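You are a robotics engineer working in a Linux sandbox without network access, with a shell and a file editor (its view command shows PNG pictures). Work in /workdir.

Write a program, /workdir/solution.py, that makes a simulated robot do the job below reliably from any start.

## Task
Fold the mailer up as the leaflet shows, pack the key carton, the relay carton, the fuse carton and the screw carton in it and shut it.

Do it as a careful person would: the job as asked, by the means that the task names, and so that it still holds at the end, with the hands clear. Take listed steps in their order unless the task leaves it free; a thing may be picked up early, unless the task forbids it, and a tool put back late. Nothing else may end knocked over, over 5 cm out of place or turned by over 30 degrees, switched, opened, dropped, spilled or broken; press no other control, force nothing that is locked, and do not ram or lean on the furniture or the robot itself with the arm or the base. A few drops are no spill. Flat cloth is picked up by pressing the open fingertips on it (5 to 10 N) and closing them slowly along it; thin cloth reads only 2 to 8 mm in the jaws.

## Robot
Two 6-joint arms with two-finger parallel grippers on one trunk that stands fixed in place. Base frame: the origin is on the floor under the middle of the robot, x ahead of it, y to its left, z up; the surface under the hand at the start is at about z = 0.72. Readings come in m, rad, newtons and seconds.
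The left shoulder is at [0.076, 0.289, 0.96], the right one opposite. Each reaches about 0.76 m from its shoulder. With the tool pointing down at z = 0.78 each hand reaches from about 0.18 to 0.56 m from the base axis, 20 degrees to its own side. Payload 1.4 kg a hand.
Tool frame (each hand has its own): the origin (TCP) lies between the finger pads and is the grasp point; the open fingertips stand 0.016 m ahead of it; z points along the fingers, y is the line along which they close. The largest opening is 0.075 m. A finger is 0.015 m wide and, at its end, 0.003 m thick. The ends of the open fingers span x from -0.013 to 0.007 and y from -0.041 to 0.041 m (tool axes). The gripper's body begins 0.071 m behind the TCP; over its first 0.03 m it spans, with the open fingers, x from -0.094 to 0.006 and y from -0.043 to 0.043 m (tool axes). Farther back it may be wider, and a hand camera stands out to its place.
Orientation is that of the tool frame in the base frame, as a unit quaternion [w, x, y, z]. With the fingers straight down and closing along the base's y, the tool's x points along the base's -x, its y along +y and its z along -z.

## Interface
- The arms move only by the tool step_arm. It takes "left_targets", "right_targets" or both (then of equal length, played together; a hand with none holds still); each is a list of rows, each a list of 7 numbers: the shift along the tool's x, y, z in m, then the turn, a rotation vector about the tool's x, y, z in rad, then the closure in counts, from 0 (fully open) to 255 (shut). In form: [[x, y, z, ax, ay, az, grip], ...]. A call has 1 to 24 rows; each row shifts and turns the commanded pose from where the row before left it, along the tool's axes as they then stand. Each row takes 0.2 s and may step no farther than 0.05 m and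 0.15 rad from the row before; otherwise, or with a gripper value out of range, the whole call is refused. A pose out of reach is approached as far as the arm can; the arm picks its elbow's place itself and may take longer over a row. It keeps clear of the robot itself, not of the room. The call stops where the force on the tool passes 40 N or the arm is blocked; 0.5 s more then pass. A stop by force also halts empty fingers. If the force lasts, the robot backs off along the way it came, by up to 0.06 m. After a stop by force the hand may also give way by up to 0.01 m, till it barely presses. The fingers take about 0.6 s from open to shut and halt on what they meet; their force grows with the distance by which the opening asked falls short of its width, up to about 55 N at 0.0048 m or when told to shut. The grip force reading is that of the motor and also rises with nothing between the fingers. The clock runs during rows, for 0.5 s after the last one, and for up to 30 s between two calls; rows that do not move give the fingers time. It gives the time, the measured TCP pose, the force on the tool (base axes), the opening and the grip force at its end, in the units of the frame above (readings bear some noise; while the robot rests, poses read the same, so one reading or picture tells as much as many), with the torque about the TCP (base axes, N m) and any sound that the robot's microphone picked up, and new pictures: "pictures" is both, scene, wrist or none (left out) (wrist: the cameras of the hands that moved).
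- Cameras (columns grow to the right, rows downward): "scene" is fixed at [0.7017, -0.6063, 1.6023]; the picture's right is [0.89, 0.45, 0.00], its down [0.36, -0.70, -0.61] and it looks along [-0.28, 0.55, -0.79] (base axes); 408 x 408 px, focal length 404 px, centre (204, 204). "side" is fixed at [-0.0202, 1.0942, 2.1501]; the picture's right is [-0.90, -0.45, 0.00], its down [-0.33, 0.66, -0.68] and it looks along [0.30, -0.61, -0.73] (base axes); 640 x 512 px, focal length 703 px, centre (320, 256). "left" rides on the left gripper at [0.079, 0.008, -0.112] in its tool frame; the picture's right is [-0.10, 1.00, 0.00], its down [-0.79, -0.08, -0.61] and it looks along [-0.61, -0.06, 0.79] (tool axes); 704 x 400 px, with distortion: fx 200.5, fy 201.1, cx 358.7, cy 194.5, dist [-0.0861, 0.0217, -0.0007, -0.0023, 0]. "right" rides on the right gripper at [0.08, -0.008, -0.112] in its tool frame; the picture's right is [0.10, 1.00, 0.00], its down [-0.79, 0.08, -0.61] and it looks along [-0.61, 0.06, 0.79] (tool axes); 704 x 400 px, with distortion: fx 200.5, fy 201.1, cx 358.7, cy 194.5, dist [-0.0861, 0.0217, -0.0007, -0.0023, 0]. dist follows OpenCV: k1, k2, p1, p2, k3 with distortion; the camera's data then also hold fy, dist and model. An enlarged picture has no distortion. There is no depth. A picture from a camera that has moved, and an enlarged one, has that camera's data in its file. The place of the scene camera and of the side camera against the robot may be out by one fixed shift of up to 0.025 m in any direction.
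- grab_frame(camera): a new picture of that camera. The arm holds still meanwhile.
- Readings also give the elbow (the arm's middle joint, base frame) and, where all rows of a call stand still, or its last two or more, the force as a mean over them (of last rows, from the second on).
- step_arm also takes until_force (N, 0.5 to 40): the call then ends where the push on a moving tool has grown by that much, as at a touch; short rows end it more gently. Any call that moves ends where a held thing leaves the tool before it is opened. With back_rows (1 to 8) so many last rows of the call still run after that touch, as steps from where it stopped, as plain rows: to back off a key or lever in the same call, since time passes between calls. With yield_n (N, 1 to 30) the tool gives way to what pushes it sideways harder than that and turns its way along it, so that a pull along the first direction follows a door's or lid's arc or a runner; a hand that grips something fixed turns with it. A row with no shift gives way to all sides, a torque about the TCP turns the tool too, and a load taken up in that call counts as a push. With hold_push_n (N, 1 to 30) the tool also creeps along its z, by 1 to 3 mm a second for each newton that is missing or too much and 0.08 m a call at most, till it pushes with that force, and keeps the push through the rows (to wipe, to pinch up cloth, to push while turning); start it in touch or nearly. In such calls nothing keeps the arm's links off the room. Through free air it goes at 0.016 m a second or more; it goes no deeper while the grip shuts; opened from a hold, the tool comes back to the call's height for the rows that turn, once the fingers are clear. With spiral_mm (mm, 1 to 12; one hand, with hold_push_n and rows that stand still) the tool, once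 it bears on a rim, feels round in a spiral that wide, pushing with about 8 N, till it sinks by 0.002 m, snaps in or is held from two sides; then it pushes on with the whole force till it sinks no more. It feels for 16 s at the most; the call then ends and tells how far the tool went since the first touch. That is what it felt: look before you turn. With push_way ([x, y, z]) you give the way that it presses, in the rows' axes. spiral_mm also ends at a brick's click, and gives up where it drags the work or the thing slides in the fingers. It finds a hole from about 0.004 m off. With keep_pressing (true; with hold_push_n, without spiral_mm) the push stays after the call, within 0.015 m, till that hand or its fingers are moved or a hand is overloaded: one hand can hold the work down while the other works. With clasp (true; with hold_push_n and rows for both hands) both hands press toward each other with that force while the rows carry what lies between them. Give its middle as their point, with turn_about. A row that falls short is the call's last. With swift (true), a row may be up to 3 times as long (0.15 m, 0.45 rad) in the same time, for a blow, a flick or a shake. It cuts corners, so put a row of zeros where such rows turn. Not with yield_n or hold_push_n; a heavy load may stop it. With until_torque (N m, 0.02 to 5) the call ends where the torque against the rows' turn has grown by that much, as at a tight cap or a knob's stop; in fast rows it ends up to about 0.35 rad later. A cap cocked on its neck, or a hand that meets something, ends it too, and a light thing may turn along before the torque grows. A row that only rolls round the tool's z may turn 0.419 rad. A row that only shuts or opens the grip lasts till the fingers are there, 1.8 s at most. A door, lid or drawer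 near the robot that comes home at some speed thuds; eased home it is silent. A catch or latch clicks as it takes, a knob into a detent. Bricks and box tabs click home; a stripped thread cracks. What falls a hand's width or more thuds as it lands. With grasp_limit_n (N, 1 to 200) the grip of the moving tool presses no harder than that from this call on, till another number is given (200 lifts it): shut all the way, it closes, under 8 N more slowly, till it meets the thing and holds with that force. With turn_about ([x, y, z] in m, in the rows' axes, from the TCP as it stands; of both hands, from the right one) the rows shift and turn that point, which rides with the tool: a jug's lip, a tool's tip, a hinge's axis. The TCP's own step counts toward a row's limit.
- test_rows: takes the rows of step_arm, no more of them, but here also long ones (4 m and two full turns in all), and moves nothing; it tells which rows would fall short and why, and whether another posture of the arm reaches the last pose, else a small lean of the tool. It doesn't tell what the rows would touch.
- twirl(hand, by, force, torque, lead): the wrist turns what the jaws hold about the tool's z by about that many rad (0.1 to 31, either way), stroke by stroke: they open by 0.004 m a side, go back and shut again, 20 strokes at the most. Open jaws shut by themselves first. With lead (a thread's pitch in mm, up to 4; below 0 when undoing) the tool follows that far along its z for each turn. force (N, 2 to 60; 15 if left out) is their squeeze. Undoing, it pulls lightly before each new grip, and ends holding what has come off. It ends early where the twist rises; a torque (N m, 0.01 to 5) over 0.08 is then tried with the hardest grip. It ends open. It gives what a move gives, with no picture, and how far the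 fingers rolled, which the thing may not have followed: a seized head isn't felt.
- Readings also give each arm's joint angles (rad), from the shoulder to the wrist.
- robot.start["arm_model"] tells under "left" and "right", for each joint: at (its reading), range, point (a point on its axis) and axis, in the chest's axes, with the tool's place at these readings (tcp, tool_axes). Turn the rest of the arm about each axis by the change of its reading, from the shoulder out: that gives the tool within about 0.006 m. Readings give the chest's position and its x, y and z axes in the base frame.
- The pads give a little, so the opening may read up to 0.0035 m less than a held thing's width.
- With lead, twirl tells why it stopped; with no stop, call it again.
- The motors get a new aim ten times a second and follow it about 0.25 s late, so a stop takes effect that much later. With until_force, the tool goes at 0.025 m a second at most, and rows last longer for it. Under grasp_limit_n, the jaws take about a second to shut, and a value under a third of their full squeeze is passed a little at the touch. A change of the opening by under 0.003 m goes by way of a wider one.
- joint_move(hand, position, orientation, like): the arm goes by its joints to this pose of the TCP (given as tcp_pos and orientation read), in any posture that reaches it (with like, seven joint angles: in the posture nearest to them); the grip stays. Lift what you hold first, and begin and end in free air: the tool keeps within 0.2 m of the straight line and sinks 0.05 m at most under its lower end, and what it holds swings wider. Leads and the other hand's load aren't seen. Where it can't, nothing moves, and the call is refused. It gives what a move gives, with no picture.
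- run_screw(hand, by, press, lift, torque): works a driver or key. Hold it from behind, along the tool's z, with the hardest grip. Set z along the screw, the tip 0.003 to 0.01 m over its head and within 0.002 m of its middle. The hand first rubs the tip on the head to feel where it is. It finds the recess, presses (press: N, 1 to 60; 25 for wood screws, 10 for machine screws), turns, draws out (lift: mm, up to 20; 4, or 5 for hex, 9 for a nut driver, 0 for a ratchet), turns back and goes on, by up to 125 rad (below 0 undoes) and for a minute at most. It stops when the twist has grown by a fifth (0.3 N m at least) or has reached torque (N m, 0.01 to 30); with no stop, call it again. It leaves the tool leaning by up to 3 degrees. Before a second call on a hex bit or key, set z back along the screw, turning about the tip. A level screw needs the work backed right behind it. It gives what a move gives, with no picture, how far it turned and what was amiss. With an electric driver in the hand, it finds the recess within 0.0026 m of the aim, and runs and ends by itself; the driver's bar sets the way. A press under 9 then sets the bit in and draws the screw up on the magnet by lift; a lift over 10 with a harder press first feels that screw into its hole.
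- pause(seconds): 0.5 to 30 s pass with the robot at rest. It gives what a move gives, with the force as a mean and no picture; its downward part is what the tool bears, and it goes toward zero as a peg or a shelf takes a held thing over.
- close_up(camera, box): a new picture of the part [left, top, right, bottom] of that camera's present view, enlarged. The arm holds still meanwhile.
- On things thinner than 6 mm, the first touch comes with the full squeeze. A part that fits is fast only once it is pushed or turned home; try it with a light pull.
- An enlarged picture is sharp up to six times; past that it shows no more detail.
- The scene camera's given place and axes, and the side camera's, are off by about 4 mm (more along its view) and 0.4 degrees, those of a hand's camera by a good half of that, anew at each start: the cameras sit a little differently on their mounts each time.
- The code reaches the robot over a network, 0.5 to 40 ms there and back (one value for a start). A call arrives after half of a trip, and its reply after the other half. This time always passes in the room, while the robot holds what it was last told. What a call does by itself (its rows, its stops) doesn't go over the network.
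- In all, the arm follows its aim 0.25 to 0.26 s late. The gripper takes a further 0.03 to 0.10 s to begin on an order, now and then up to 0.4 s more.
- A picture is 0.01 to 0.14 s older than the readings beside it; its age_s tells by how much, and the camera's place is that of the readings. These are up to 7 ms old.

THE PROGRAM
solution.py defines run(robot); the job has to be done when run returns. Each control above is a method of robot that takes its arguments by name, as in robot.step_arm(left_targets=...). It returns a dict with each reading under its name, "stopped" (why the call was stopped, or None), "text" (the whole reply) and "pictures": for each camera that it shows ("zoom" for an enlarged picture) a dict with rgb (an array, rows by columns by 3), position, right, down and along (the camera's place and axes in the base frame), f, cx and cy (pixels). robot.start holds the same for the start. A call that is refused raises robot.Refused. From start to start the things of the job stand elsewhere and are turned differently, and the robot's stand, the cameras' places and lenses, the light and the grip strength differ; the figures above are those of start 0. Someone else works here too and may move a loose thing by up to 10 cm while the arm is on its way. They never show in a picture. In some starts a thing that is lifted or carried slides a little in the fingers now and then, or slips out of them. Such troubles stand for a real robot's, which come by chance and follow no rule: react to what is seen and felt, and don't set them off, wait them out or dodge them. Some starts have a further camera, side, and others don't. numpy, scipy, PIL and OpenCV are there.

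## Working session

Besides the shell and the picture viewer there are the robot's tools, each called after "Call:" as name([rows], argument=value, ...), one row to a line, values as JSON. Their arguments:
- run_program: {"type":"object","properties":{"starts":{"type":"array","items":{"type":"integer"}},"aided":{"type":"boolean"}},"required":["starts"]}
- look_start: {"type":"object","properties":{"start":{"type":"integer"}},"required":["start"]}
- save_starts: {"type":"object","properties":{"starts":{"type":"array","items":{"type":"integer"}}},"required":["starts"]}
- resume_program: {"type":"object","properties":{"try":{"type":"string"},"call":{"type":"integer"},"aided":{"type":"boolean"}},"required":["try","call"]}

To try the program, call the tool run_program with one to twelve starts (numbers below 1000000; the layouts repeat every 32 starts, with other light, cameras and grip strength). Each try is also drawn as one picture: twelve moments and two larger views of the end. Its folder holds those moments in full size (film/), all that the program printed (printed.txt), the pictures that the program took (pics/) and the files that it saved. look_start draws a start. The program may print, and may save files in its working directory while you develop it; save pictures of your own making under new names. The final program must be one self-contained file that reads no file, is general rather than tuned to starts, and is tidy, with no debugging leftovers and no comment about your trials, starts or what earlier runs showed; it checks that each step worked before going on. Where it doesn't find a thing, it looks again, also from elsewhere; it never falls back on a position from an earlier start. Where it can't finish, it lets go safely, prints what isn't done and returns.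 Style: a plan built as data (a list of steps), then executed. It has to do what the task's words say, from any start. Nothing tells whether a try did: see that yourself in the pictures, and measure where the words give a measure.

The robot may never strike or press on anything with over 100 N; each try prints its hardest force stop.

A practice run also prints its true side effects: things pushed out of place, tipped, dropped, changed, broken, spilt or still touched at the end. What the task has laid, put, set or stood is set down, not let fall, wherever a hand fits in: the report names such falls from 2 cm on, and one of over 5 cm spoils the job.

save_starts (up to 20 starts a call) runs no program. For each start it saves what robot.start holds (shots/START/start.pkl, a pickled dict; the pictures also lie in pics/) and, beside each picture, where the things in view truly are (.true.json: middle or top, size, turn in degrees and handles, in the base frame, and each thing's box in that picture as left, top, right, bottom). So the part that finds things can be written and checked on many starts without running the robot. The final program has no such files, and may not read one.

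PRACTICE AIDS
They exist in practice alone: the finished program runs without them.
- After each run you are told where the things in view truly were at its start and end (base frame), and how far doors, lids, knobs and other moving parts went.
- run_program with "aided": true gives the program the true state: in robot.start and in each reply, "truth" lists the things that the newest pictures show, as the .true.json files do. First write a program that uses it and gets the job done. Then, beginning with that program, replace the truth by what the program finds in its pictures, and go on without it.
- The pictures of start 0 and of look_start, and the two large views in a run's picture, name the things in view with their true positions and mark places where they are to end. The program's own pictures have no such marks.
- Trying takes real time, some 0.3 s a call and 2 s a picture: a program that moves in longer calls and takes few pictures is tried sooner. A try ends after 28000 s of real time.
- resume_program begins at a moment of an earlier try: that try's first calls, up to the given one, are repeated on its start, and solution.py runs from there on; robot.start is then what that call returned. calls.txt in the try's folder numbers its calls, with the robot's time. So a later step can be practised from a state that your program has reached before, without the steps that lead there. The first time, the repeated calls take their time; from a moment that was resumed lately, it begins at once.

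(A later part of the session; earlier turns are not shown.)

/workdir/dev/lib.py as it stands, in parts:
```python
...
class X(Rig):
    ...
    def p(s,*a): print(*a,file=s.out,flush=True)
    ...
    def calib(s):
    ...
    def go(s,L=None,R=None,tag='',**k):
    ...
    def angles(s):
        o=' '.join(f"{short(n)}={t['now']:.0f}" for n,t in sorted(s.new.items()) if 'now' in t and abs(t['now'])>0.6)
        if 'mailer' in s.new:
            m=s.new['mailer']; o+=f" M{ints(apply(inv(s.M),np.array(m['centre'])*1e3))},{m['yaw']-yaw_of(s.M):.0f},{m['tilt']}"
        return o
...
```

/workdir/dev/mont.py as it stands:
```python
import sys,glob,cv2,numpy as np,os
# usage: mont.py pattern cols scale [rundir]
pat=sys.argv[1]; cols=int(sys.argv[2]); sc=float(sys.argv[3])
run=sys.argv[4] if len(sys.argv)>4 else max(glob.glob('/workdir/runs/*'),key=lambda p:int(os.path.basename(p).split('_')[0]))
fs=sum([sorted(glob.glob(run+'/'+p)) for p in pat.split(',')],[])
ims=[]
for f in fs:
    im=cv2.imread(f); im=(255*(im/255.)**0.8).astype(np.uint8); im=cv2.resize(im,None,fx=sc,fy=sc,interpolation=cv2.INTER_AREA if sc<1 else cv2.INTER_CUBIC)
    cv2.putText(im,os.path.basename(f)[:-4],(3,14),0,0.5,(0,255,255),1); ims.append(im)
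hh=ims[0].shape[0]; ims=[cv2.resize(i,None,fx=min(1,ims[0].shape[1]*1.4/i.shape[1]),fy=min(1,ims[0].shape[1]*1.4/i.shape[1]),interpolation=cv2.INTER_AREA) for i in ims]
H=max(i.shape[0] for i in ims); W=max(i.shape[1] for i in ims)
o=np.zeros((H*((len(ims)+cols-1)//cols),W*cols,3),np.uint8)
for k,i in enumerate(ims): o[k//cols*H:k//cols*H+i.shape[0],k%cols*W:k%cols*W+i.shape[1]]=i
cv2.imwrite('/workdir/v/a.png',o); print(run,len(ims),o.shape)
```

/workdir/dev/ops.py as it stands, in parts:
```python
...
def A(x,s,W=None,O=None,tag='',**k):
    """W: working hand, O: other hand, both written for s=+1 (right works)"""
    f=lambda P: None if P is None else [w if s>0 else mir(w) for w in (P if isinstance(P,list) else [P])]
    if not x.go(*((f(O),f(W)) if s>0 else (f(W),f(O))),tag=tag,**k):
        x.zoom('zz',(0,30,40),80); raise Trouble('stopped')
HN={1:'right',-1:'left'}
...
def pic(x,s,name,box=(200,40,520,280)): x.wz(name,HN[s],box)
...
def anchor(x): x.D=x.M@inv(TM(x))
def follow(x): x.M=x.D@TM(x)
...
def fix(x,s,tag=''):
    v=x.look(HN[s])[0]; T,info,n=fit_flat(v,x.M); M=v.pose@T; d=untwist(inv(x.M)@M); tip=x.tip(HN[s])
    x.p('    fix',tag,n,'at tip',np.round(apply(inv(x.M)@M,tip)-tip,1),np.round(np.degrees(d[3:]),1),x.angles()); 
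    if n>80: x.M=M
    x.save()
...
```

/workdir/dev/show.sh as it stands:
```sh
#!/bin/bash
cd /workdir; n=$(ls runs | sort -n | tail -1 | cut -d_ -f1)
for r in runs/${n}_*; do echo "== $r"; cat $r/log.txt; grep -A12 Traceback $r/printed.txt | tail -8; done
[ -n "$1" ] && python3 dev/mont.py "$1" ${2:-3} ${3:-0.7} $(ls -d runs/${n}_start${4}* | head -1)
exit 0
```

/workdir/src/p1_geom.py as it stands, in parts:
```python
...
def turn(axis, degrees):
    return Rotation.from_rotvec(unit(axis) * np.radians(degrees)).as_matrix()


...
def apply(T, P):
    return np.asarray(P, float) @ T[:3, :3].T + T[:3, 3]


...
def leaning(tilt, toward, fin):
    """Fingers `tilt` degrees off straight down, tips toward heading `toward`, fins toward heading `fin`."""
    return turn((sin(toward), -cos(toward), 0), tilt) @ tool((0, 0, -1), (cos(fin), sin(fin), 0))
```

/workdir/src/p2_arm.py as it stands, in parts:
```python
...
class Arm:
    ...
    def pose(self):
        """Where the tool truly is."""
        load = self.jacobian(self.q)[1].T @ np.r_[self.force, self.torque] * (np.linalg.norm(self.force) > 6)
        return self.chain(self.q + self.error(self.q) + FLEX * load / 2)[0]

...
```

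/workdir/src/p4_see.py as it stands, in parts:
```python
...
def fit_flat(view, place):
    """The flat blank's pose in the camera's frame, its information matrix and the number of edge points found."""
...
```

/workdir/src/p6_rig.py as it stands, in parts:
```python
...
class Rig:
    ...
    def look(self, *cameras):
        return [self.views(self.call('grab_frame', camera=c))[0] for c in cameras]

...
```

Call:
run_program(starts=[28,4,16], aided=true)

```text
start 28: the program ran to its end; ended at 104 s after 62 calls; force stops 0; side effects: none; picture: runs/044_start28/film.png
truly, at the start (base frame, m): mailer middle [0.373, -0.12, 0.721], turned -91.0 degrees; key carton middle [0.305, 0.154, 0.728], turned -101.0 degrees; mailer inside top [0.377, -0.12, 0.723], turned -91.0 degrees; relay carton middle [0.5, 0.094, 0.73], turned -6.0 degrees; fuse carton middle [0.466, -0.332, 0.728], turned -17.0 degrees; screw carton middle [0.334, -0.416, 0.728], turned -169.0 degrees; mailer left front ear middle [0.283, 0.009, 0.721], turned to -0.0 degrees (shut 90.0, open 0.0); mailer left outer wall middle [0.375, 0.015, 0.721], turned to 0.0 degrees (shut 90.0, open 0.0); mailer left wall top middle [0.376, 0.05, 0.721], turned to 0.0 degrees (shut 90.0, open 0.0); mailer right front ear middle [0.28, -0.246, 0.721], turned to -0.0 degrees (shut 90.0, open 0.0); mailer front wall middle [0.28, -0.119, 0.721], turned to 0.0 degrees (shut 90.0, open 0.0); mailer right outer wall middle [0.371, -0.255, 0.721], turned to 0.0 degrees (shut 90.0, open 0.0); mailer left inner wall middle [0.376, 0.084, 0.721], turned to 0.0 degrees (shut 90.0, open 0.0); mailer right wall top middle [0.371, -0.29, 0.721], turned to 0.0 degrees (shut 90.0, open 0.0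); mailer right inner wall middle [0.37, -0.324, 0.721], turned to 0.0 degrees (shut 90.0, open 0.0); mailer right back ear middle [0.463, -0.249, 0.721], turned to 0.0 degrees (shut 90.0, open 0.0)
truly, at the end (base frame, m): mailer middle [0.371, -0.12, 0.722], turned -91.0 degrees; key carton middle [0.305, 0.154, 0.728], turned -101.0 degrees; mailer inside top [0.375, -0.12, 0.723], turned -91.0 degrees; relay carton middle [0.5, 0.094, 0.73], turned -6.0 degrees; fuse carton middle [0.466, -0.332, 0.728], turned -17.0 degrees; screw carton middle [0.334, -0.416, 0.728], turned -169.0 degrees; mailer left inner wall middle [0.374, 0.084, 0.728], turned to 11.5 degrees (shut 90.0, open 0.0); mailer right inner wall middle [0.367, -0.323, 0.727], turned to 8.7 degrees (shut 90.0, open 0.0); mailer right wall top middle [0.368, -0.289, 0.722], turned to 0.9 degrees (shut 90.0, open 0.0); mailer right outer wall middle [0.368, -0.255, 0.722], turned to 0.2 degrees (shut 90.0, open 0.0); mailer left wall top middle [0.374, 0.05, 0.722], turned to 0.2 degrees (shut 90.0, open 0.0); mailer right front ear middle [0.277, -0.245, 0.722], turned to 0.1 degrees (shut 90.0, open 0.0); mailer left outer wall middle [0.373, 0.015, 0.722], turned to 0.0 degrees (shut 90.0, open 0.0); mailer right back ear middle [0.46, -0.249, 0.722], turned to 0.2 degrees (shut 90.0, open 0.0); mailer left front ear middle [0.281, 0.009, 0.722], turned to 0.1 degrees (shut 90.0, open 0.0); mailer left back ear middle [0.465, 0.006, 0.722], turned to 0.1 degrees (shut 90.0, open 0.0)
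truly, parts that move: mailer left front ear turns from 90 (shut) to 0 (open) degrees: -0 at the start, -0 to 0.1 on the way, 0.1 at the end; mailer left outer wall turns from 90 (shut) to 0 (open) degrees: 0 at the start, -0.2 to 0.1 on the way, 0 at the end; mailer left wall top turns from 90 (shut) to 0 (open) degrees: 0 at the start, -0.4 to 2.8 on the way, 0.2 at the end; mailer right front ear turns from 90 (shut) to 0 (open) degrees: -0 at the start, -0 to 0.1 on the way, 0.1 at the end; mailer front wall turns from 90 (shut) to 0 (open) degrees: 0 at the start, 0 to 0.1 on the way, 0.1 at the end; mailer right outer wall turns from 90 (shut) to 0 (open) degrees: 0 at the start, -0.2 to 0.2 on the way, 0.2 at the end; mailer left inner wall turns from 90 (shut) to 0 (open) degrees: 0 at the start, 0 to 35 on the way, 11.5 at the end; mailer right wall top turns from 90 (shut) to 0 (open) degrees: 0 at the start, 0 to 8 on the way, 0.9 at the end

start 4: the program ran to its end; ended at 97 s after 57 calls; force stops 0; side effects: none; picture: runs/044_start4/film.png
truly, at the start (base frame, m): mailer middle [0.416, -0.079, 0.721], turned -95.0 degrees; key carton middle [0.417, 0.318, 0.728], turned -143.0 degrees; mailer inside top [0.42, -0.079, 0.723], turned -95.0 degrees; relay carton middle [0.53, 0.238, 0.73], turned -26.0 degrees; fuse carton middle [0.547, -0.324, 0.728], turned 35.0 degrees; screw carton middle [0.354, -0.48, 0.728], turned -142.0 degrees; mailer left front ear middle [0.335, 0.056, 0.721], turned to -0.0 degrees (shut 90.0, open 0.0); mailer front wall middle [0.323, -0.071, 0.721], turned to 0.0 degrees (shut 90.0, open 0.0); mailer left outer wall middle [0.427, 0.056, 0.721], turned to 0.0 degrees (shut 90.0,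 open 0.0); mailer left wall top middle [0.43, 0.091, 0.721], turned to 0.0 degrees (shut 90.0, open 0.0); mailer right front ear middle [0.314, -0.198, 0.721], turned to -0.0 degrees (shut 90.0, open 0.0); mailer left inner wall middle [0.433, 0.125, 0.721], turned to 0.0 degrees (shut 90.0, open 0.0); mailer right outer wall middle [0.405, -0.213, 0.721], turned to 0.0 degrees (shut 90.0, open 0.0); mailer right wall top middle [0.402, -0.248, 0.721], turned to 0.0 degrees (shut 90.0, open 0.0); mailer right inner wall middle [0.399, -0.282, 0.721], turned to 0.0 degrees (shut 90.0, open 0.0); mailer left back ear middle [0.518, 0.041, 0.721], turned to 0.0 degrees (shut 90.0, open 0.0)
truly, at the end (base frame, m): mailer middle [0.416, -0.075, 0.722], turned -95.0 degrees; key carton middle [0.417, 0.318, 0.728], turned -143.0 degrees; mailer inside top [0.42, -0.076, 0.723], turned -95.0 degrees; relay carton middle [0.53, 0.238, 0.73], turned -26.0 degrees; fuse carton middle [0.547, -0.324, 0.728], turned 35.0 degrees; screw carton middle [0.354, -0.48, 0.728], turned -142.0 degrees; mailer left inner wall middle [0.435, 0.127, 0.727], turned to 9.3 degrees (shut 90.0, open 0.0); mailer right inner wall middle [0.397, -0.278, 0.728], turned to 12.3 degrees (shut 90.0, open 0.0); mailer right wall top middle [0.4, -0.245, 0.722], turned to -0.4 degrees (shut 90.0, open 0.0); mailer right outer wall middle [0.403, -0.21, 0.722], turned to 0.1 degrees (shut 90.0, open 0.0); mailer left wall top middle [0.431, 0.094, 0.722], turned to 1.0 degrees (shut 90.0, open 0.0); mailer right front ear middle [0.313, -0.194, 0.722], turned to 0.1 degrees (shut 90.0, open 0.0); mailer left outer wall middle [0.428, 0.059, 0.722], turned to 0.0 degrees (shut 90.0, open 0.0);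 mailer right back ear middle [0.495, -0.211, 0.722], turned to 0.0 degrees (shut 90.0, open 0.0); mailer left front ear middle [0.336, 0.06, 0.722], turned to 0.1 degrees (shut 90.0, open 0.0); mailer left back ear middle [0.519, 0.043, 0.722], turned to 0.4 degrees (shut 90.0, open 0.0)
truly, parts that move: mailer left front ear turns from 90 (shut) to 0 (open) degrees: -0 at the start, -0 to 0.1 on the way, 0.1 at the end; mailer front wall turns from 90 (shut) to 0 (open) degrees: 0 at the start, 0 to 0.1 on the way, 0.1 at the end; mailer left outer wall turns from 90 (shut) to 0 (open) degrees: 0 at the start, -0.2 to 0 on the way, 0 at the end; mailer left wall top turns from 90 (shut) to 0 (open) degrees: 0 at the start, 0 to 7.6 on the way, 1 at the end; mailer right front ear turns from 90 (shut) to 0 (open) degrees: -0 at the start, -0 to 0.1 on the way, 0.1 at the end; mailer left inner wall turns from 90 (shut) to 0 (open) degrees: 0 at the start, 0 to 30.8 on the way, 9.3 at the end; mailer right outer wall turns from 90 (shut) to 0 (open) degrees: 0 at the start, -0.1 to 0.1 on the way, 0.1 at the end; mailer right wall top turns from 90 (shut) to 0 (open) degrees: 0 at the start, -0.6 to 3.3 on the way, -0.4 at the end

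start 16: the program ran to its end; ended at 105 s after 62 calls; force stops 0; side effects: none; picture: runs/044_start16/film.png
truly, at the start (base frame, m): mailer middle [0.346, -0.036, 0.721], turned -97.0 degrees; key carton middle [0.437, 0.283, 0.728], turned -136.0 degrees; mailer inside top [0.35, -0.036, 0.723], turned -97.0 degrees; relay carton middle [0.386, 0.44, 0.73], turned -121.0 degrees; fuse carton middle [0.222, -0.281, 0.728], turned 85.0 degrees; screw carton middle [0.35, -0.352, 0.728], turned 46.0 degrees; mailer right outer wall middle [0.329, -0.17, 0.721], turned to 0.0 degrees (shut 90.0, open 0.0); mailer right back ear middle [0.421, -0.174, 0.721], turned to 0.0 degrees (shut 90.0, open 0.0); mailer right wall top middle [0.325, -0.204, 0.721], turned to 0.0 degrees (shut 90.0, open 0.0); mailer right inner wall middle [0.32, -0.238, 0.721], turned to 0.0 degrees (shut 90.0, open 0.0); mailer back wall middle [0.439, -0.048, 0.721], turned to -0.0 degrees (shut 90.0, open 0.0); mailer right front ear middle [0.239, -0.15, 0.721], turned to -0.0 degrees (shut 90.0, open 0.0); mailer right lid wing middle [0.515, -0.174, 0.721], turned to 0.0 degrees (shut 90.0, open 0.0); mailer front wall middle [0.254, -0.024, 0.721], turned to 0.0 degrees (shut 90.0, open 0.0); mailer lid middle [0.529, -0.059, 0.721], turned to -0.0 degrees (shut 90.0, open 0.0); mailer left front ear middle [0.272, 0.102, 0.721], turned to -0.0 degrees (shut 90.0, open 0.0)
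truly, at the end (base frame, m): mailer middle [0.344, -0.034, 0.722], turned -98.0 degrees; key carton middle [0.437, 0.283, 0.728], turned -136.0 degrees; mailer inside top [0.348, -0.034, 0.723], turned -98.0 degrees; relay carton middle [0.386, 0.44, 0.73], turned -121.0 degrees; fuse carton middle [0.222, -0.281, 0.728], turned 85.0 degrees; screw carton middle [0.35, -0.352, 0.728], turned 46.0 degrees; mailer right inner wall middle [0.316, -0.235, 0.728], turned to 11.9 degrees (shut 90.0, open 0.0); mailer right wall top middle [0.321, -0.202, 0.722], turned to -0.4 degrees (shut 90.0, open 0.0); mailer left inner wall middle [0.372, 0.168, 0.728], turned to 9.4 degrees (shut 90.0, open 0.0); mailer right outer wall middle [0.326, -0.167, 0.722], turned to 0.1 degrees (shut 90.0, open 0.0); mailer right front ear middle [0.236, -0.147, 0.728], turned to 0.2 degrees (shut 90.0, open 0.0); mailer left wall top middle [0.367, 0.135, 0.722], turned to 0.9 degrees (shut 90.0, open 0.0); mailer left outer wall middle [0.363, 0.1, 0.722], turned to 0.2 degrees (shut 90.0, open 0.0); mailer right back ear middle [0.417, -0.172, 0.722], turned to 0.2 degrees (shut 90.0, open 0.0); mailer left front ear middle [0.271, 0.105, 0.728], turned to 0.2 degrees (shut 90.0, open 0.0); mailer left back ear middle [0.452, 0.08, 0.722], turned to 0.1 degrees (shut 90.0, open 0.0)
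truly, parts that move: mailer right outer wall turns from 90 (shut) to 0 (open) degrees: 0 at the start, -0.1 to 0.2 on the way, 0.1 at the end; mailer right back ear turns from 90 (shut) to 0 (open) degrees: 0 at the start, 0 to 0.2 on the way, 0.2 at the end; mailer right wall top turns from 90 (shut) to 0 (open) degrees: 0 at the start, -0.6 to 0.9 on the way, -0.4 at the end; mailer right inner wall turns from 90 (shut) to 0 (open) degrees: 0 at the start, 0 to 35.8 on the way, 11.9 at the end; mailer back wall turns from 90 (shut) to 0 (open) degrees: -0 at the start, -0.1 to -0 on the way, -0.1 at the end; mailer right front ear turns from 90 (shut) to 0 (open) degrees: -0 at the start, -0 to 0.2 on the way, 0.2 at the end; mailer right lid wing turns from 90 (shut) to 0 (open) degrees: 0 at the start, 0 to 37.4 on the way, 13.4 at the end; mailer front wall turns from 90 (shut) to 0 (open) degrees: 0 at the start, 0 to 35.8 on the way, 12.2 at the end
```

```bash
cd /workdir; dev/show.sh | grep -v ' over \| open \| up \|^#[0-9]*  R\|^#[0-9]*  L' | cut -c1-170
```

```text
== runs/044_start16
cal 0.98 [-4,-14] -3.2 off[31,-17,-4,-51,-46,15] g[1,7,-2,-2,-9,0] off[-38,-13,-3,54,29,24] g[-14,-8,5,2,2,1]
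#13 ri L[-199,-20,140] e[1,0,0] F[-1,0,0] R[161,-1,112] e[-1,-1,2] F[2,-1,0] 
    fix  301 at tip [-0.6 -0.6  0.7] [ 0.3 -0.1 -0. ]  M[-15,2,1],3,0
#16 press R[180,0,2] e[4,0,1] F[-6,1,26] 
#17 pinch R[182,1,1] e[6,1,0] F[0,0,26] gap65.6 
#18 roll R[165,0,2] e[3,0,0] F[7,0,24] gap59.0 
#19 roll R[166,1,-1] e[4,1,-3] F[7,0,20] gap58.3 
    zri riw=12 M[-14,2,2],3,0
#24 li L[-160,-2,108] e[2,-2,-2] F[-1,0,1] R[201,-18,140] e[1,2,0] F[0,0,-1] 
    fix  279 at tip [ 0.4 -1.5 -0.5] [-0.1 -0.3  0.1] riw=12 M[-15,2,2],3,0
#27 press L[-178,2,4] e[-2,2,3] F[4,1,27] 
#28 pinch L[-179,2,4] e[-3,2,3] F[-3,1,31] gap68.1 
#29 roll L[-166,1,4] e[-4,1,2] F[-9,-1,25] gap65.4 
#30 roll L[-165,-1,1] e[-3,-1,-1] F[-9,-1,23] gap62.4 
    zli liw=9 lwt=1 riw=12 M[-20,1,2],2,0
#35 rw L[-201,-20,139] e[-1,0,-1] F[0,-1,-1] R[75,196,111] e[1,-1,1] F[2,-2,-1] 
    fix  138 at tip [-2.7  2.2  1. ] [0.4 0.2 1. ] liw=9 lwt=1 M[-15,1,2],3,0
#38 press R[91,194,-1] e[3,-3,-2] F[-3,-1,25] 
#39 pinch R[89,193,-1] e[1,-4,-2] F[0,0,24] gap69.2 
#40 roll R[72,192,1] e[-2,-5,-1] F[6,-1,24] gap65.3 
#41 roll R[70,196,0] e[-4,-1,-2] F[5,1,22] gap60.9 
    zrw liw=9 lwt=1 rlw=13 M[-13,2,2],3,0
#46 lw L[-74,194,109] e[0,-3,-1] F[-1,-5,-1] R[202,-22,140] e[2,-2,0] F[-1,1,1] 
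    fix  92 at tip [-5.  -1.2 -1.8] [-1.3 -0.3  0.5] riw=12 M[-15,2,2],3,0
#49 press L[-90,192,0] e[0,0,0] F[1,1,4] STOP row 15 (left hand): the arm was blocked (hand on something outside); the comman
    zz lwt=1 riw=12 M[-12,3,-1],3,0
#52 f L[-203,-26,141] e[-3,-6,1] F[0,1,0] R[41,-53,111] e[1,-1,1] F[1,-1,0] 
    fix  218 at tip [ 3.2  1.1 -3.2] [ 1.3  0.6 -0.3] liw=9 lwt=1 riw=12 M[-12,3,-1],3,0
#55 press R[38,-68,3] e[-2,-2,2] F[-1,4,26] 
#56 pinch R[39,-72,2] e[-1,-6,1] F[0,-1,26] gap61.6 
#57 roll R[43,-59,2] e[3,-7,0] F[-1,-9,23] gap60.1 
#58 roll R[44,-57,0] e[4,-5,-2] F[-1,-9,22] gap59.8 
    zf F=12 liw=9 lwt=1 riw=12 M[-11,1,-1],3,0
== runs/044_start28
cal 0.61 [1,-2] -0.7 off[20,0,-19,-31,22,-79] g[-3,-10,-4,-6,3,2] off[-8,-2,-17,6,17,65] g[-10,-4,6,0,13,2]
#13 ri L[-200,-20,139] e[0,0,-1] F[-2,-3,-1] R[162,0,109] e[0,0,-1] F[1,0,0] 
    fix  300 at tip [ 1.7  1.6 -0.8] [ 0.4 -0.5 -0. ]  M[-2,-1,1],1,0
#16 press R[177,1,1] e[1,1,0] F[-5,0,25] 
#17 pinch R[178,0,1] e[2,0,0] F[0,0,25] gap66.3 
#18 roll R[163,1,2] e[1,1,0] F[5,0,21] gap63.8 
#19 roll R[161,0,-1] e[-1,0,-3] F[7,-2,21] gap62.3 
    zri riw=9 rwt=1 M[0,-1,2],1,0
#24 li L[-163,-1,110] e[-1,-1,0] F[-1,-2,0] R[200,-20,140] e[0,0,0] F[-1,-1,-1] 
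    fix  282 at tip [-0.6  0.7 -0.8] [ 0.1 -0.   0.1] riw=9 rwt=1 M[-2,-1,2],1,0
#27 press L[-179,0,2] e[-3,0,1] F[5,0,26] 
#28 pinch L[-179,1,3] e[-3,1,2] F[-2,-1,26] gap65.7 
#29 roll L[-164,-1,3] e[-2,-1,1] F[-8,-2,25] gap61.5 
#30 roll L[-162,-4,1] e[0,-4,-1] F[-8,-2,23] !!room[0.72 1.32 0.75 1.51 1.97 0.88] gap60.2 
    zli liw=12 riw=9 rwt=1 M[-4,-1,2],1,0
#35 rw L[-200,-19,140] e[0,1,0] F[1,1,-1] R[73,196,110] e[-1,-1,0] F[0,-1,1] 
    fix  140 at tip [ 1.1  1.5 -0.5] [ 0.3  0.1 -0.2] liw=12 M[-2,-1,2],1,0
#38 press R[89,191,-1] e[1,-6,-2] F[-3,-1,24] 
#39 pinch R[84,190,-2] e[-4,-7,-3] F[1,-3,26] gap69.0 
#40 roll R[69,192,1] e[-5,-5,-1] F[6,-1,24] gap63.9 
#41 roll R[69,194,0] e[-5,-3,-2] F[6,-1,24] gap60.2 
    zrw liw=12 rlw=13 M[-2,-1,2],1,0
#46 lw L[-74,196,114] e[0,-1,4] F[1,0,1] !!room[0.58 1.35 0.23 1.12 1.82 0.59] R[198,-22,140] e[-2,-2,0] F[0,2,1] 
    fix  78 at tip [-1.8 -0.7  4.2] [-1.5 -1.   0.2] riw=9 rwt=1 M[-2,-1,2],1,0
#49 press L[-90,195,2] e[0,0,0] F[-1,-3,2] STOP row 15 (left hand): the arm was blocked (hand on something outside); the comman
    zz riw=9 rwt=1 M[-2,-1,2],1,0
#52 f L[-203,-22,139] e[-3,-2,-1] F[1,0,0] R[41,-53,110] e[1,-1,0] F[0,0,0] 
    fix  218 at tip [-4.7 -1.3  0.9] [ 0.2  0.6 -0.2] liw=12 riw=9 rwt=1 M[-2,-1,2],1,0
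#55 press R[40,-71,2] e[0,-5,1] F[-1,5,27] 
#56 pinch R[41,-74,1] e[1,-8,0] F[-2,-2,25] gap64.2 
#57 roll R[43,-53,0] e[3,-1,-2] F[0,-5,21] gap41.9 
#58 roll R[44,-35,-16] e[4,17,-18] F[3,-5,15] 
    zf liw=12 riw=9 rwt=1 M[-2,-3,2],1,0
== runs/044_start4
cal 0.7 [-2,18] 3.5 off[-47,20,-33,101,24,7] g[-15,-11,5,0,-6,1] off[44,-28,5,-66,-13,-7] g[-3,7,5,4,-2,1]
#13 ri L[-201,-21,140] e[-1,-1,0] F[0,1,-2] R[163,-1,109] e[1,-1,-1] F[1,2,1] 
    fix  318 at tip [ 0.3 -0.7  0.2] [-0.2  0.   0.1]  M[17,2,1],-4,0
#16 press R[177,1,4] e[1,1,3] F[-6,0,28] 
#17 pinch R[177,-1,3] e[1,-1,2] F[0,-3,27] gap70.5 
#18 roll R[161,-1,3] e[-1,-1,1] F[7,-2,24] gap66.1 
#19 roll R[161,-1,0] e[-1,-1,-2] F[9,-1,21] gap58.3 
    zri riw=12 M[16,2,2],-4,0
#24 li L[-162,1,109] e[0,1,-1] F[-2,-3,0] R[200,-22,140] e[0,-2,0] F[0,0,0] 
    fix  286 at tip [ 0.9  1.1 -0.9] [ 0.1 -0.1 -0.3] riw=12 M[17,2,2],-4,0
#27 press L[-178,-2,-2] e[-2,-2,-3] F[5,2,23] 
#28 pinch L[-178,-1,-1] e[-2,-1,-2] F[1,1,23] gap67.4 
#29 roll L[-162,-2,0] e[0,-2,-2] F[-5,1,21] gap63.6 
#30 roll L[-160,-1,-2] e[2,-1,-4] F[-6,-1,21] gap62.0 
    zli liw=9 lwt=1 riw=12 M[15,2,2],-4,0
#35 rw L[-200,-19,139] e[0,1,-1] F[1,2,1] R[74,195,109] e[0,-2,-1] F[0,-2,0] 
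    fix  150 at tip [ 3.2  2.3 -1.4] [-0.3 -0.2 -0.3] liw=9 lwt=1 M[17,2,2],-4,0
#38 press R[88,192,3] e[0,0,0] F[0,1,4] STOP row 15 (right hand): the arm was blocked (hand on something outside); the comma
    zz liw=9 lwt=1 M[15,0,2],-3,0
#41 lw L[-73,200,127] e[1,3,17] F[-1,-1,1] !!room[0.51 1.27 0.39 0.88 1.75 0.38] R[201,-26,139] e[1,-6,-1] F[1,1,0] 
    fix  0 at tip [ 0. -0. -0.] [ 0. -0. -0.] liw=9 lwt=1 riw=12 M[15,0,2],-3,0
#44 press L[-86,199,7] e[0,0,0] F[-2,-5,1] STOP row 15 (left hand): the arm was blocked (hand on something outside); the comman
    zz lwt=1 riw=12 M[15,0,2],-3,0
#47 f L[-201,-23,138] e[-1,-3,-2] F[0,1,-1] R[39,-52,109] e[-1,0,-1] F[1,-1,0] 
    fix  253 at tip [-6.  -0.7  2.6] [0.3 0.8 0.1] liw=9 lwt=1 riw=12 M[15,0,2],-3,0
#50 press R[41,-69,5] e[1,-3,4] F[2,5,28] 
#51 pinch R[40,-72,3] e[0,-6,2] F[0,-2,29] gap62.1 
#52 roll R[42,-50,2] e[2,2,0] F[0,-8,26] gap35.4 
#53 roll R[40,-34,-14] e[0,18,-16] F[2,-6,18] 
    zf liw=9 lwt=1 riw=12 M[14,0,2],-3,0
```

```bash
cd /workdir; cat >> dev/ops.py <<'E'
def meas(x,s,tag=''):
    a=x.arms[HN[s]]; v=x.look(HN[s])[0]; T,info,n=fit_flat(v,x.M); H=inv(T)@inv(a.mount); g=a.gap/2
    x.p('    meas',tag,n,np.round(apply(H,[(1,-g,16),(1,g,16)]),1).tolist(),'model',np.round(apply(inv(x.M)@a.pose(),[(1,-g,16),(1,g,16)]),1).tolist(),x.angles())
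E
cat > solution.py <<'E'
import sys; sys.path.insert(0,'/workdir/dev')
from ops import *
def pinch(x,s,p,out,R0,tx=1,end=-25,near=36.5,help=6,P=11,slow=.02):
    R=lambda t: turn((-sin(out),cos(out),0),t)@R0
    sy=np.sign(R0[:2,1]@[cos(out),sin(out)]); u=np.array([cos(out),sin(out),0]); D=np.array((0,0,-22.)); M=x.M
    A(x,s,to((*p,45),R(3),opening=75,tip=(tx,-39*sy,16)),tag='over',wait=2); fix(x,s); meas(x,s)
    q=np.array((*p,2.))+u*14-(0,0,1)
    A(x,s,[to(q+(0,0,7),R(4.5),tip=(tx,-25*sy,16),speed=10)],tag='low',wait=2); meas(x,s)
    A(x,s,[to(q,push=(0,0,-2),speed=3),to(q,push=(0,0,-2))],tag='touch',wait=2); meas(x,s)
    A(x,s,[to(q,push=D)],tag='press',wait=2); meas(x,s); pic(x,s,'z0',(260,100,440,220))
    A(x,s,to(q,push=D-u*help/2,opening=0),tag='pinch',wait=1,grasp_limit_n=P); meas(x,s); pic(x,s,'z1',(260,100,440,220))
    t=(tx,-near*sy,16)
    A(x,s,to((*p,2),R(1),push=D-u*help,tip=t),spin=slow,tag='roll'); meas(x,s); pic(x,s,'z2',(260,100,440,220))
    A(x,s,to((*p,2),R(-3),push=D-u*help,tip=t),spin=slow,tag='roll'); meas(x,s); pic(x,s,'z3',(260,100,440,220))
def run(robot):
    x=X(robot); x.calib(); anchor(x)
    A(x,1,to((40,-52,110),leaning(0,0,180)),to((-200,-20,140),N)); pinch(x,1,(40,-52),-90,leaning(0,0,180),end=-33,near=34)
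E
```

```text
(no output)
```

Call:
run_program(starts=[28,4], aided=true)

```text
start 28: the program ran to its end; ended at 28 s after 32 calls; force stops 0; side effects: kit box front is still touched; picture: runs/045_start28/film.png
truly, at the start (base frame, m): mailer middle [0.373, -0.12, 0.721], turned -91.0 degrees; key carton middle [0.305, 0.154, 0.728], turned -101.0 degrees; mailer inside top [0.377, -0.12, 0.723], turned -91.0 degrees; relay carton middle [0.5, 0.094, 0.73], turned -6.0 degrees; fuse carton middle [0.466, -0.332, 0.728], turned -17.0 degrees; screw carton middle [0.334, -0.416, 0.728], turned -169.0 degrees; mailer left front ear middle [0.283, 0.009, 0.721], turned to -0.0 degrees (shut 90.0, open 0.0); mailer left outer wall middle [0.375, 0.015, 0.721], turned to 0.0 degrees (shut 90.0, open 0.0); mailer left wall top middle [0.376, 0.05, 0.721], turned to 0.0 degrees (shut 90.0, open 0.0); mailer right front ear middle [0.28, -0.246, 0.721], turned to -0.0 degrees (shut 90.0, open 0.0); mailer front wall middle [0.28, -0.119, 0.721], turned to 0.0 degrees (shut 90.0, open 0.0); mailer right outer wall middle [0.371, -0.255, 0.721], turned to 0.0 degrees (shut 90.0, open 0.0); mailer left inner wall middle [0.376, 0.084, 0.721], turned to 0.0 degrees (shut 90.0, open 0.0); mailer right wall top middle [0.371, -0.29, 0.721], turned to 0.0 degrees (shut 90.0, open 0.0); mailer right inner wall middle [0.37, -0.324, 0.721], turned to 0.0 degrees (shut 90.0, open 0.0); mailer right back ear middle [0.463, -0.249, 0.721], turned to 0.0 degrees (shut 90.0, open 0.0)
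truly, at the end (base frame, m): mailer middle [0.372, -0.12, 0.722], turned -91.0 degrees; key carton middle [0.305, 0.154, 0.728], turned -101.0 degrees; mailer inside top [0.376, -0.12, 0.723], turned -91.0 degrees; relay carton middle [0.5, 0.094, 0.73], turned -6.0 degrees; fuse carton middle [0.466, -0.332, 0.728], turned -17.0 degrees; screw carton middle [0.334, -0.416, 0.728], turned -169.0 degrees; mailer front wall middle [0.279, -0.118, 0.721], turned to 0.0 degrees (shut 90.0, open 0.0); mailer right front ear middle [0.278, -0.246, 0.722], turned to 0.0 degrees (shut 90.0, open 0.0); mailer right outer wall middle [0.37, -0.255, 0.722], turned to 0.0 degrees (shut 90.0, open 0.0); mailer right wall top middle [0.369, -0.29, 0.722], turned to -0.0 degrees (shut 90.0, open 0.0); mailer left inner wall middle [0.375, 0.084, 0.722], turned to -0.0 degrees (shut 90.0, open 0.0); mailer left wall top middle [0.375, 0.05, 0.722], turned to -0.0 degrees (shut 90.0, open 0.0); mailer left front ear middle [0.282, 0.009, 0.722], turned to 0.1 degrees (shut 90.0, open 0.0); mailer left outer wall middle [0.374, 0.015, 0.722], turned to 0.1 degrees (shut 90.0, open 0.0); mailer back wall middle [0.465, -0.122, 0.722], turned to -0.1 degrees (shut 90.0, open 0.0); mailer right inner wall middle [0.368, -0.324, 0.722], turned to -0.0 degrees (shut 90.0, open 0.0)
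truly, parts that move: mailer left front ear turns from 90 (shut) to 0 (open) degrees: -0 at the start, -0 to 0.1 on the way, 0.1 at the end; mailer left outer wall turns from 90 (shut) to 0 (open) degrees: 0 at the start, 0 to 0.1 on the way, 0.1 at the end; mailer left wall top turns from 90 (shut) to 0 (open) degrees: 0 at the start, 0 to 0 on the way, -0 at the end; mailer right front ear turns from 90 (shut) to 0 (open) degrees: -0 at the start, -0 to -0 on the way, 0 at the end; mailer front wall turns from 90 (shut) to 0 (open) degrees: 0 at the start, 0 to 0 on the way, 0 at the end; mailer right outer wall turns from 90 (shut) to 0 (open) degrees: 0 at the start, 0 to 0 on the way, 0 at the end; mailer left inner wall turns from 90 (shut) to 0 (open) degrees: 0 at the start, 0 to 0 on the way, -0 at the end; mailer right wall top turns from 90 (shut) to 0 (open) degrees: 0 at the start, 0 to 0 on the way, -0 at the end

start 4: the program ran to its end; ended at 29 s after 32 calls; force stops 0; side effects: kit box front is still touched; picture: runs/045_start4/film.png
truly, at the start (base frame, m): mailer middle [0.416, -0.079, 0.721], turned -95.0 degrees; key carton middle [0.417, 0.318, 0.728], turned -143.0 degrees; mailer inside top [0.42, -0.079, 0.723], turned -95.0 degrees; relay carton middle [0.53, 0.238, 0.73], turned -26.0 degrees; fuse carton middle [0.547, -0.324, 0.728], turned 35.0 degrees; screw carton middle [0.354, -0.48, 0.728], turned -142.0 degrees; mailer left front ear middle [0.335, 0.056, 0.721], turned to -0.0 degrees (shut 90.0, open 0.0); mailer front wall middle [0.323, -0.071, 0.721], turned to 0.0 degrees (shut 90.0, open 0.0); mailer left outer wall middle [0.427, 0.056, 0.721], turned to 0.0 degrees (shut 90.0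, open 0.0); mailer left wall top middle [0.43, 0.091, 0.721], turned to 0.0 degrees (shut 90.0, open 0.0); mailer right front ear middle [0.314, -0.198, 0.721], turned to -0.0 degrees (shut 90.0, open 0.0); mailer left inner wall middle [0.433, 0.125, 0.721], turned to 0.0 degrees (shut 90.0, open 0.0); mailer right outer wall middle [0.405, -0.213, 0.721], turned to 0.0 degrees (shut 90.0, open 0.0); mailer right wall top middle [0.402, -0.248, 0.721], turned to 0.0 degrees (shut 90.0, open 0.0); mailer right inner wall middle [0.399, -0.282, 0.721], turned to 0.0 degrees (shut 90.0, open 0.0); mailer left back ear middle [0.518, 0.041, 0.721], turned to 0.0 degrees (shut 90.0, open 0.0)
truly, at the end (base frame, m): mailer middle [0.415, -0.079, 0.722], turned -95.0 degrees; key carton middle [0.417, 0.318, 0.728], turned -143.0 degrees; mailer inside top [0.419, -0.079, 0.723], turned -95.0 degrees; relay carton middle [0.53, 0.238, 0.73], turned -26.0 degrees; fuse carton middle [0.547, -0.324, 0.728], turned 35.0 degrees; screw carton middle [0.354, -0.48, 0.728], turned -142.0 degrees; mailer front wall middle [0.323, -0.071, 0.725], turned to 6.2 degrees (shut 90.0, open 0.0); mailer right front ear middle [0.313, -0.198, 0.725], turned to 0.0 degrees (shut 90.0, open 0.0); mailer right outer wall middle [0.404, -0.213, 0.722], turned to 0.0 degrees (shut 90.0, open 0.0); mailer left inner wall middle [0.432, 0.125, 0.722], turned to -0.0 degrees (shut 90.0, open 0.0); mailer left wall top middle [0.43, 0.091, 0.722], turned to -0.0 degrees (shut 90.0, open 0.0); mailer right wall top middle [0.401, -0.248, 0.722], turned to -0.0 degrees (shut 90.0, open 0.0); mailer left front ear middle [0.335, 0.056, 0.725], turned to 0.0 degrees (shut 90.0, open 0.0); mailer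 left outer wall middle [0.427, 0.056, 0.722], turned to 0.0 degrees (shut 90.0, open 0.0); mailer right inner wall middle [0.398, -0.282, 0.722], turned to -0.0 degrees (shut 90.0, open 0.0); mailer back wall middle [0.508, -0.086, 0.722], turned to -0.1 degrees (shut 90.0, open 0.0)
truly, parts that move: mailer left front ear turns from 90 (shut) to 0 (open) degrees: -0 at the start, -0 to -0 on the way, 0 at the end; mailer front wall turns from 90 (shut) to 0 (open) degrees: 0 at the start, 0 to 6.2 on the way, 6.2 at the end; mailer left outer wall turns from 90 (shut) to 0 (open) degrees: 0 at the start, 0 to 0 on the way, 0 at the end; mailer left wall top turns from 90 (shut) to 0 (open) degrees: 0 at the start, 0 to 0 on the way, -0 at the end; mailer right front ear turns from 90 (shut) to 0 (open) degrees: -0 at the start, -0 to -0 on the way, 0 at the end; mailer left inner wall turns from 90 (shut) to 0 (open) degrees: 0 at the start, 0 to 0 on the way, -0 at the end; mailer right outer wall turns from 90 (shut) to 0 (open) degrees: 0 at the start, 0 to 0 on the way, 0 at the end; mailer right wall top turns from 90 (shut) to 0 (open) degrees: 0 at the start, 0 to 0 on the way, -0 at the end
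```

```bash
cd /workdir; dev/show.sh 'z*.png' 4 0.7 28 | cut -c1-170
```

```text
== runs/045_start28
cal 0.68 [0,-2] -0.7 off[20,-3,-14,-33,22,-80] g[-3,-9,-9,-7,0,3] off[-7,-3,-16,6,17,66] g[-7,-2,3,-2,13,2]
#13  L[-200,-20,141] e[0,0,1] F[-1,-2,-1] R[40,-53,109] e[0,-1,-1] F[0,1,0] 
#14 over R[40,-53,44] e[0,-1,-1] F[0,0,-1] 
    fix  221 at tip [-5.  -1.3  1.2] [ 0.1  0.6 -0.1]  M[-2,0,1],1,0
    meas  216 [[45.1, -53.2, 42.8], [45.1, -128.1, 39.3]] model [[45.1, -53.2, 42.8], [45.1, -128.1, 39.3]]  M[3,1,-1],1,0
#17 low R[41,-68,7] e[1,-2,-1] F[1,0,0] 
    meas  172 [[41.6, -55.6, 7.9], [41.5, -130.4, 2.9]] model [[41.1, -55.5, 7.7], [40.8, -130.3, 2.5]]  M[3,1,-1],1,0
#19 touch R[40,-68,4] e[0,-2,3] F[0,2,9] 
    meas  171 [[42.2, -56.9, 5.2], [42.0, -131.7, 0.1]] model [[40.2, -56.0, 4.6], [40.2, -130.8, -0.7]]  M[3,1,-1],1,0
#21 press R[39,-71,2] e[-1,-5,1] F[-1,5,26] 
    meas  169 [[42.1, -57.4, 4.3], [42.0, -131.6, 0.0]] model [[39.3, -59.2, 2.2], [39.3, -133.4, -1.6]]  M[3,1,-1],1,0
    z0  M[3,1,-1],1,0
#24 pinch R[39,-73,1] e[-1,-7,0] F[-2,-1,29] gap64.6 
    meas  181 [[42.1, -65.8, 2.9], [42.0, -130.4, 0.2]] model [[39.0, -66.2, 1.3], [38.8, -130.7, -1.4]]  M[3,1,-1],1,0
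    z1  M[3,1,0],1,0
#27 roll R[42,-55,1] e[2,-3,-1] F[1,-3,22] gap43.9 
    meas  169 [[42.2, -66.9, 2.7], [42.6, -110.8, 3.0]] model [[41.7, -66.6, 0.8], [41.9, -110.5, 1.0]]  M[3,0,0],1,0
    z2  M[3,0,0],1,0
#30 roll R[41,-42,0] e[1,10,-2] F[1,-2,21] gap19.1 
    meas  159 [[42.1, -68.7, 2.8], [42.3, -87.8, 3.4]] model [[41.2, -66.5, 0.9], [41.4, -85.6, 1.4]]  M[3,0,0],1,0
    z3  M[3,0,0],1,0
== runs/045_start4
cal 0.79 [-2,12] 3.1 off[-39,34,-53,107,25,9] g[-21,-18,3,-2,-5,1] off[32,-38,15,-68,-15,-15] g[-1,14,5,5,-1,1]
#13  L[-201,-20,141] e[-1,0,1] F[0,1,-2] R[40,-53,110] e[0,-1,0] F[1,1,1] 
#14 over R[40,-53,45] e[0,-1,0] F[1,1,0] 
    fix  245 at tip [-3.7  2.8  2.8] [-0.1  0.6  0.4]  M[12,2,1],-3,0
    meas  247 [[43.7, -57.3, 42.1], [43.4, -132.0, 38.5]] model [[43.7, -57.3, 42.2], [43.4, -132.0, 38.5]]  M[17,0,-2],-3,0
#17 low R[41,-67,7] e[1,-1,-1] F[0,0,1] 
    meas  196 [[42.1, -55.8, 7.6], [41.9, -130.4, 2.3]] model [[41.4, -54.9, 7.9], [41.1, -129.5, 2.4]]  M[17,0,-2],-3,0
#19 touch R[41,-68,5] e[1,-2,4] F[1,0,8] 
    meas  194 [[41.7, -55.9, 5.7], [41.7, -130.4, 0.1]] model [[40.7, -55.3, 6.1], [40.6, -129.8, 0.5]]  M[17,0,-2],-3,0
#21 press R[40,-69,4] e[0,-3,3] F[2,4,28] 
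    meas  191 [[41.6, -56.3, 4.5], [41.7, -130.4, -0.1]] model [[40.0, -56.8, 5.0], [40.3, -130.9, 0.9]]  M[17,0,-2],-3,0
    z0  M[17,0,-2],-3,0
#24 pinch R[40,-72,3] e[0,-6,2] F[-1,-1,29] gap61.3 
    meas  194 [[41.6, -68.2, 2.3], [41.7, -129.4, -0.3]] model [[39.6, -66.3, 3.4], [39.4, -127.5, 1.0]]  M[17,0,-2],-3,0
    z1  M[17,0,-1],-3,0
#27 roll R[41,-63,2] e[1,-11,0] F[1,-9,25] gap55.1 
    meas  194 [[41.4, -68.6, 1.9], [41.8, -123.7, 2.3]] model [[41.3, -69.2, 2.3], [41.2, -124.3, 3.2]] F=3 M[17,-1,-1],-3,0
    z2 F=3 M[17,-1,-1],-3,0
#30 roll R[41,-62,2] e[1,-10,0] F[1,-9,25] gap55.3 
    meas  172 [[41.3, -67.9, 1.4], [41.6, -123.0, 5.3]] model [[41.4, -68.3, 2.4], [41.3, -123.4, 6.9]] F=6 M[17,-1,-1],-3,0
    z3 F=6 M[17,-1,-1],-3,0
runs/045_start28 4 (278, 1972, 3)
```

View /workdir/v/a.png

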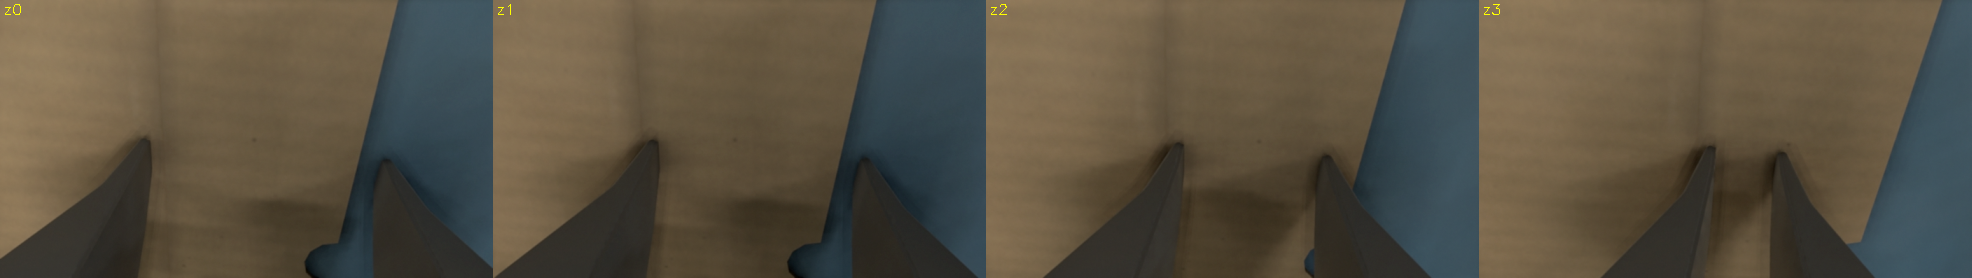

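```bash
cd /workdir; grep -h blocked runs/044_*/full.txt | cut -c1-400; cat >> dev/ops.py <<'E'
def pinch(x,s,p,out,R0,tx=1,end=-25,near=36.5,help=7,P=11,slow=.025,tilt=2.6,F=21):
    R=lambda t: turn((-sin(out),cos(out),0),t)@R0
    sy=np.sign(R0[:2,1]@[cos(out),sin(out)]); u=np.array([cos(out),sin(out),0]); D=np.array((0,0,-F))-u*help; M=x.M
    A(x,s,to((*p,35),R(tilt),opening=75,tip=(tx,-39*sy,16)),tag='over',wait=2); fix(x,s)
    A(x,s,[to((*p,9),speed=10),to((*p,2.5),push=(0,0,-1),speed=3),to((*p,2.5),push=(0,0,-5)),to((*p,2),push=(0,0,-12)),to((*p,2),push=D)],tag='press',wait=2); meas(x,s)
    A(x,s,to((*p,2),push=D,opening=0),tag='pinch',wait=1,grasp_limit_n=P); meas(x,s)
    t=(tx,-near*sy,16)
    A(x,s,to((*p,2),R(-3),push=D,tip=t),spin=slow,tag='roll')
    A(x,s,to((*p,2),R(end),push=D,tip=t),spin=.04,tag='roll')
    A(x,s,to((*p,3),push=(0,0,-10),opening=75),tag='open',wait=3,grasp_limit_n=200)
    A(x,s,[to(np.array((*p,20))+u*3,speed=12),to((*p,60),R(0))],tag='up'); x.M=M
E
cat > solution.py <<'E'
import sys; sys.path.insert(0,'/workdir/dev')
from ops import *
def run(robot):
    x=X(robot); x.calib(); anchor(x)
    def t(name,s,*a,**k):
        try:
            A(x,s,to((*a[0],110),a[2]),to((-200,-20,140),N),tag=name); pinch(x,s,*a,**k); x.pic('z'+name,HN[s]); follow(x)
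            A(x,s,to((200,-20,140),N))
        except Trouble: x.go(to((-200,-20,140),N),to((200,-20,140),N),grasp_limit_n=200)
    t('f',1,(40,-51),-90,leaning(0,0,180),end=-35,near=35)
    t('rw',1,(73,197),0,leaning(40,90,90),tx=6,end=-28,F=18,help=6,P=9)
    t('ri',1,(161,0),0,N,end=-33)
    t('li',-1,(161,0),0,N,end=-33)
E
```

```text
stopped in row 15 (left hand): the arm was blocked (hand on something outside); the commanded pose is now the measured one
stopped in row 15 (left hand): the arm was blocked (hand on something outside); the commanded pose is now the measured one
stopped in row 15 (right hand): the arm was blocked (hand on something outside); the commanded pose is now the measured one
stopped in row 15 (left hand): the arm was blocked (hand on something outside); the commanded pose is now the measured one
```

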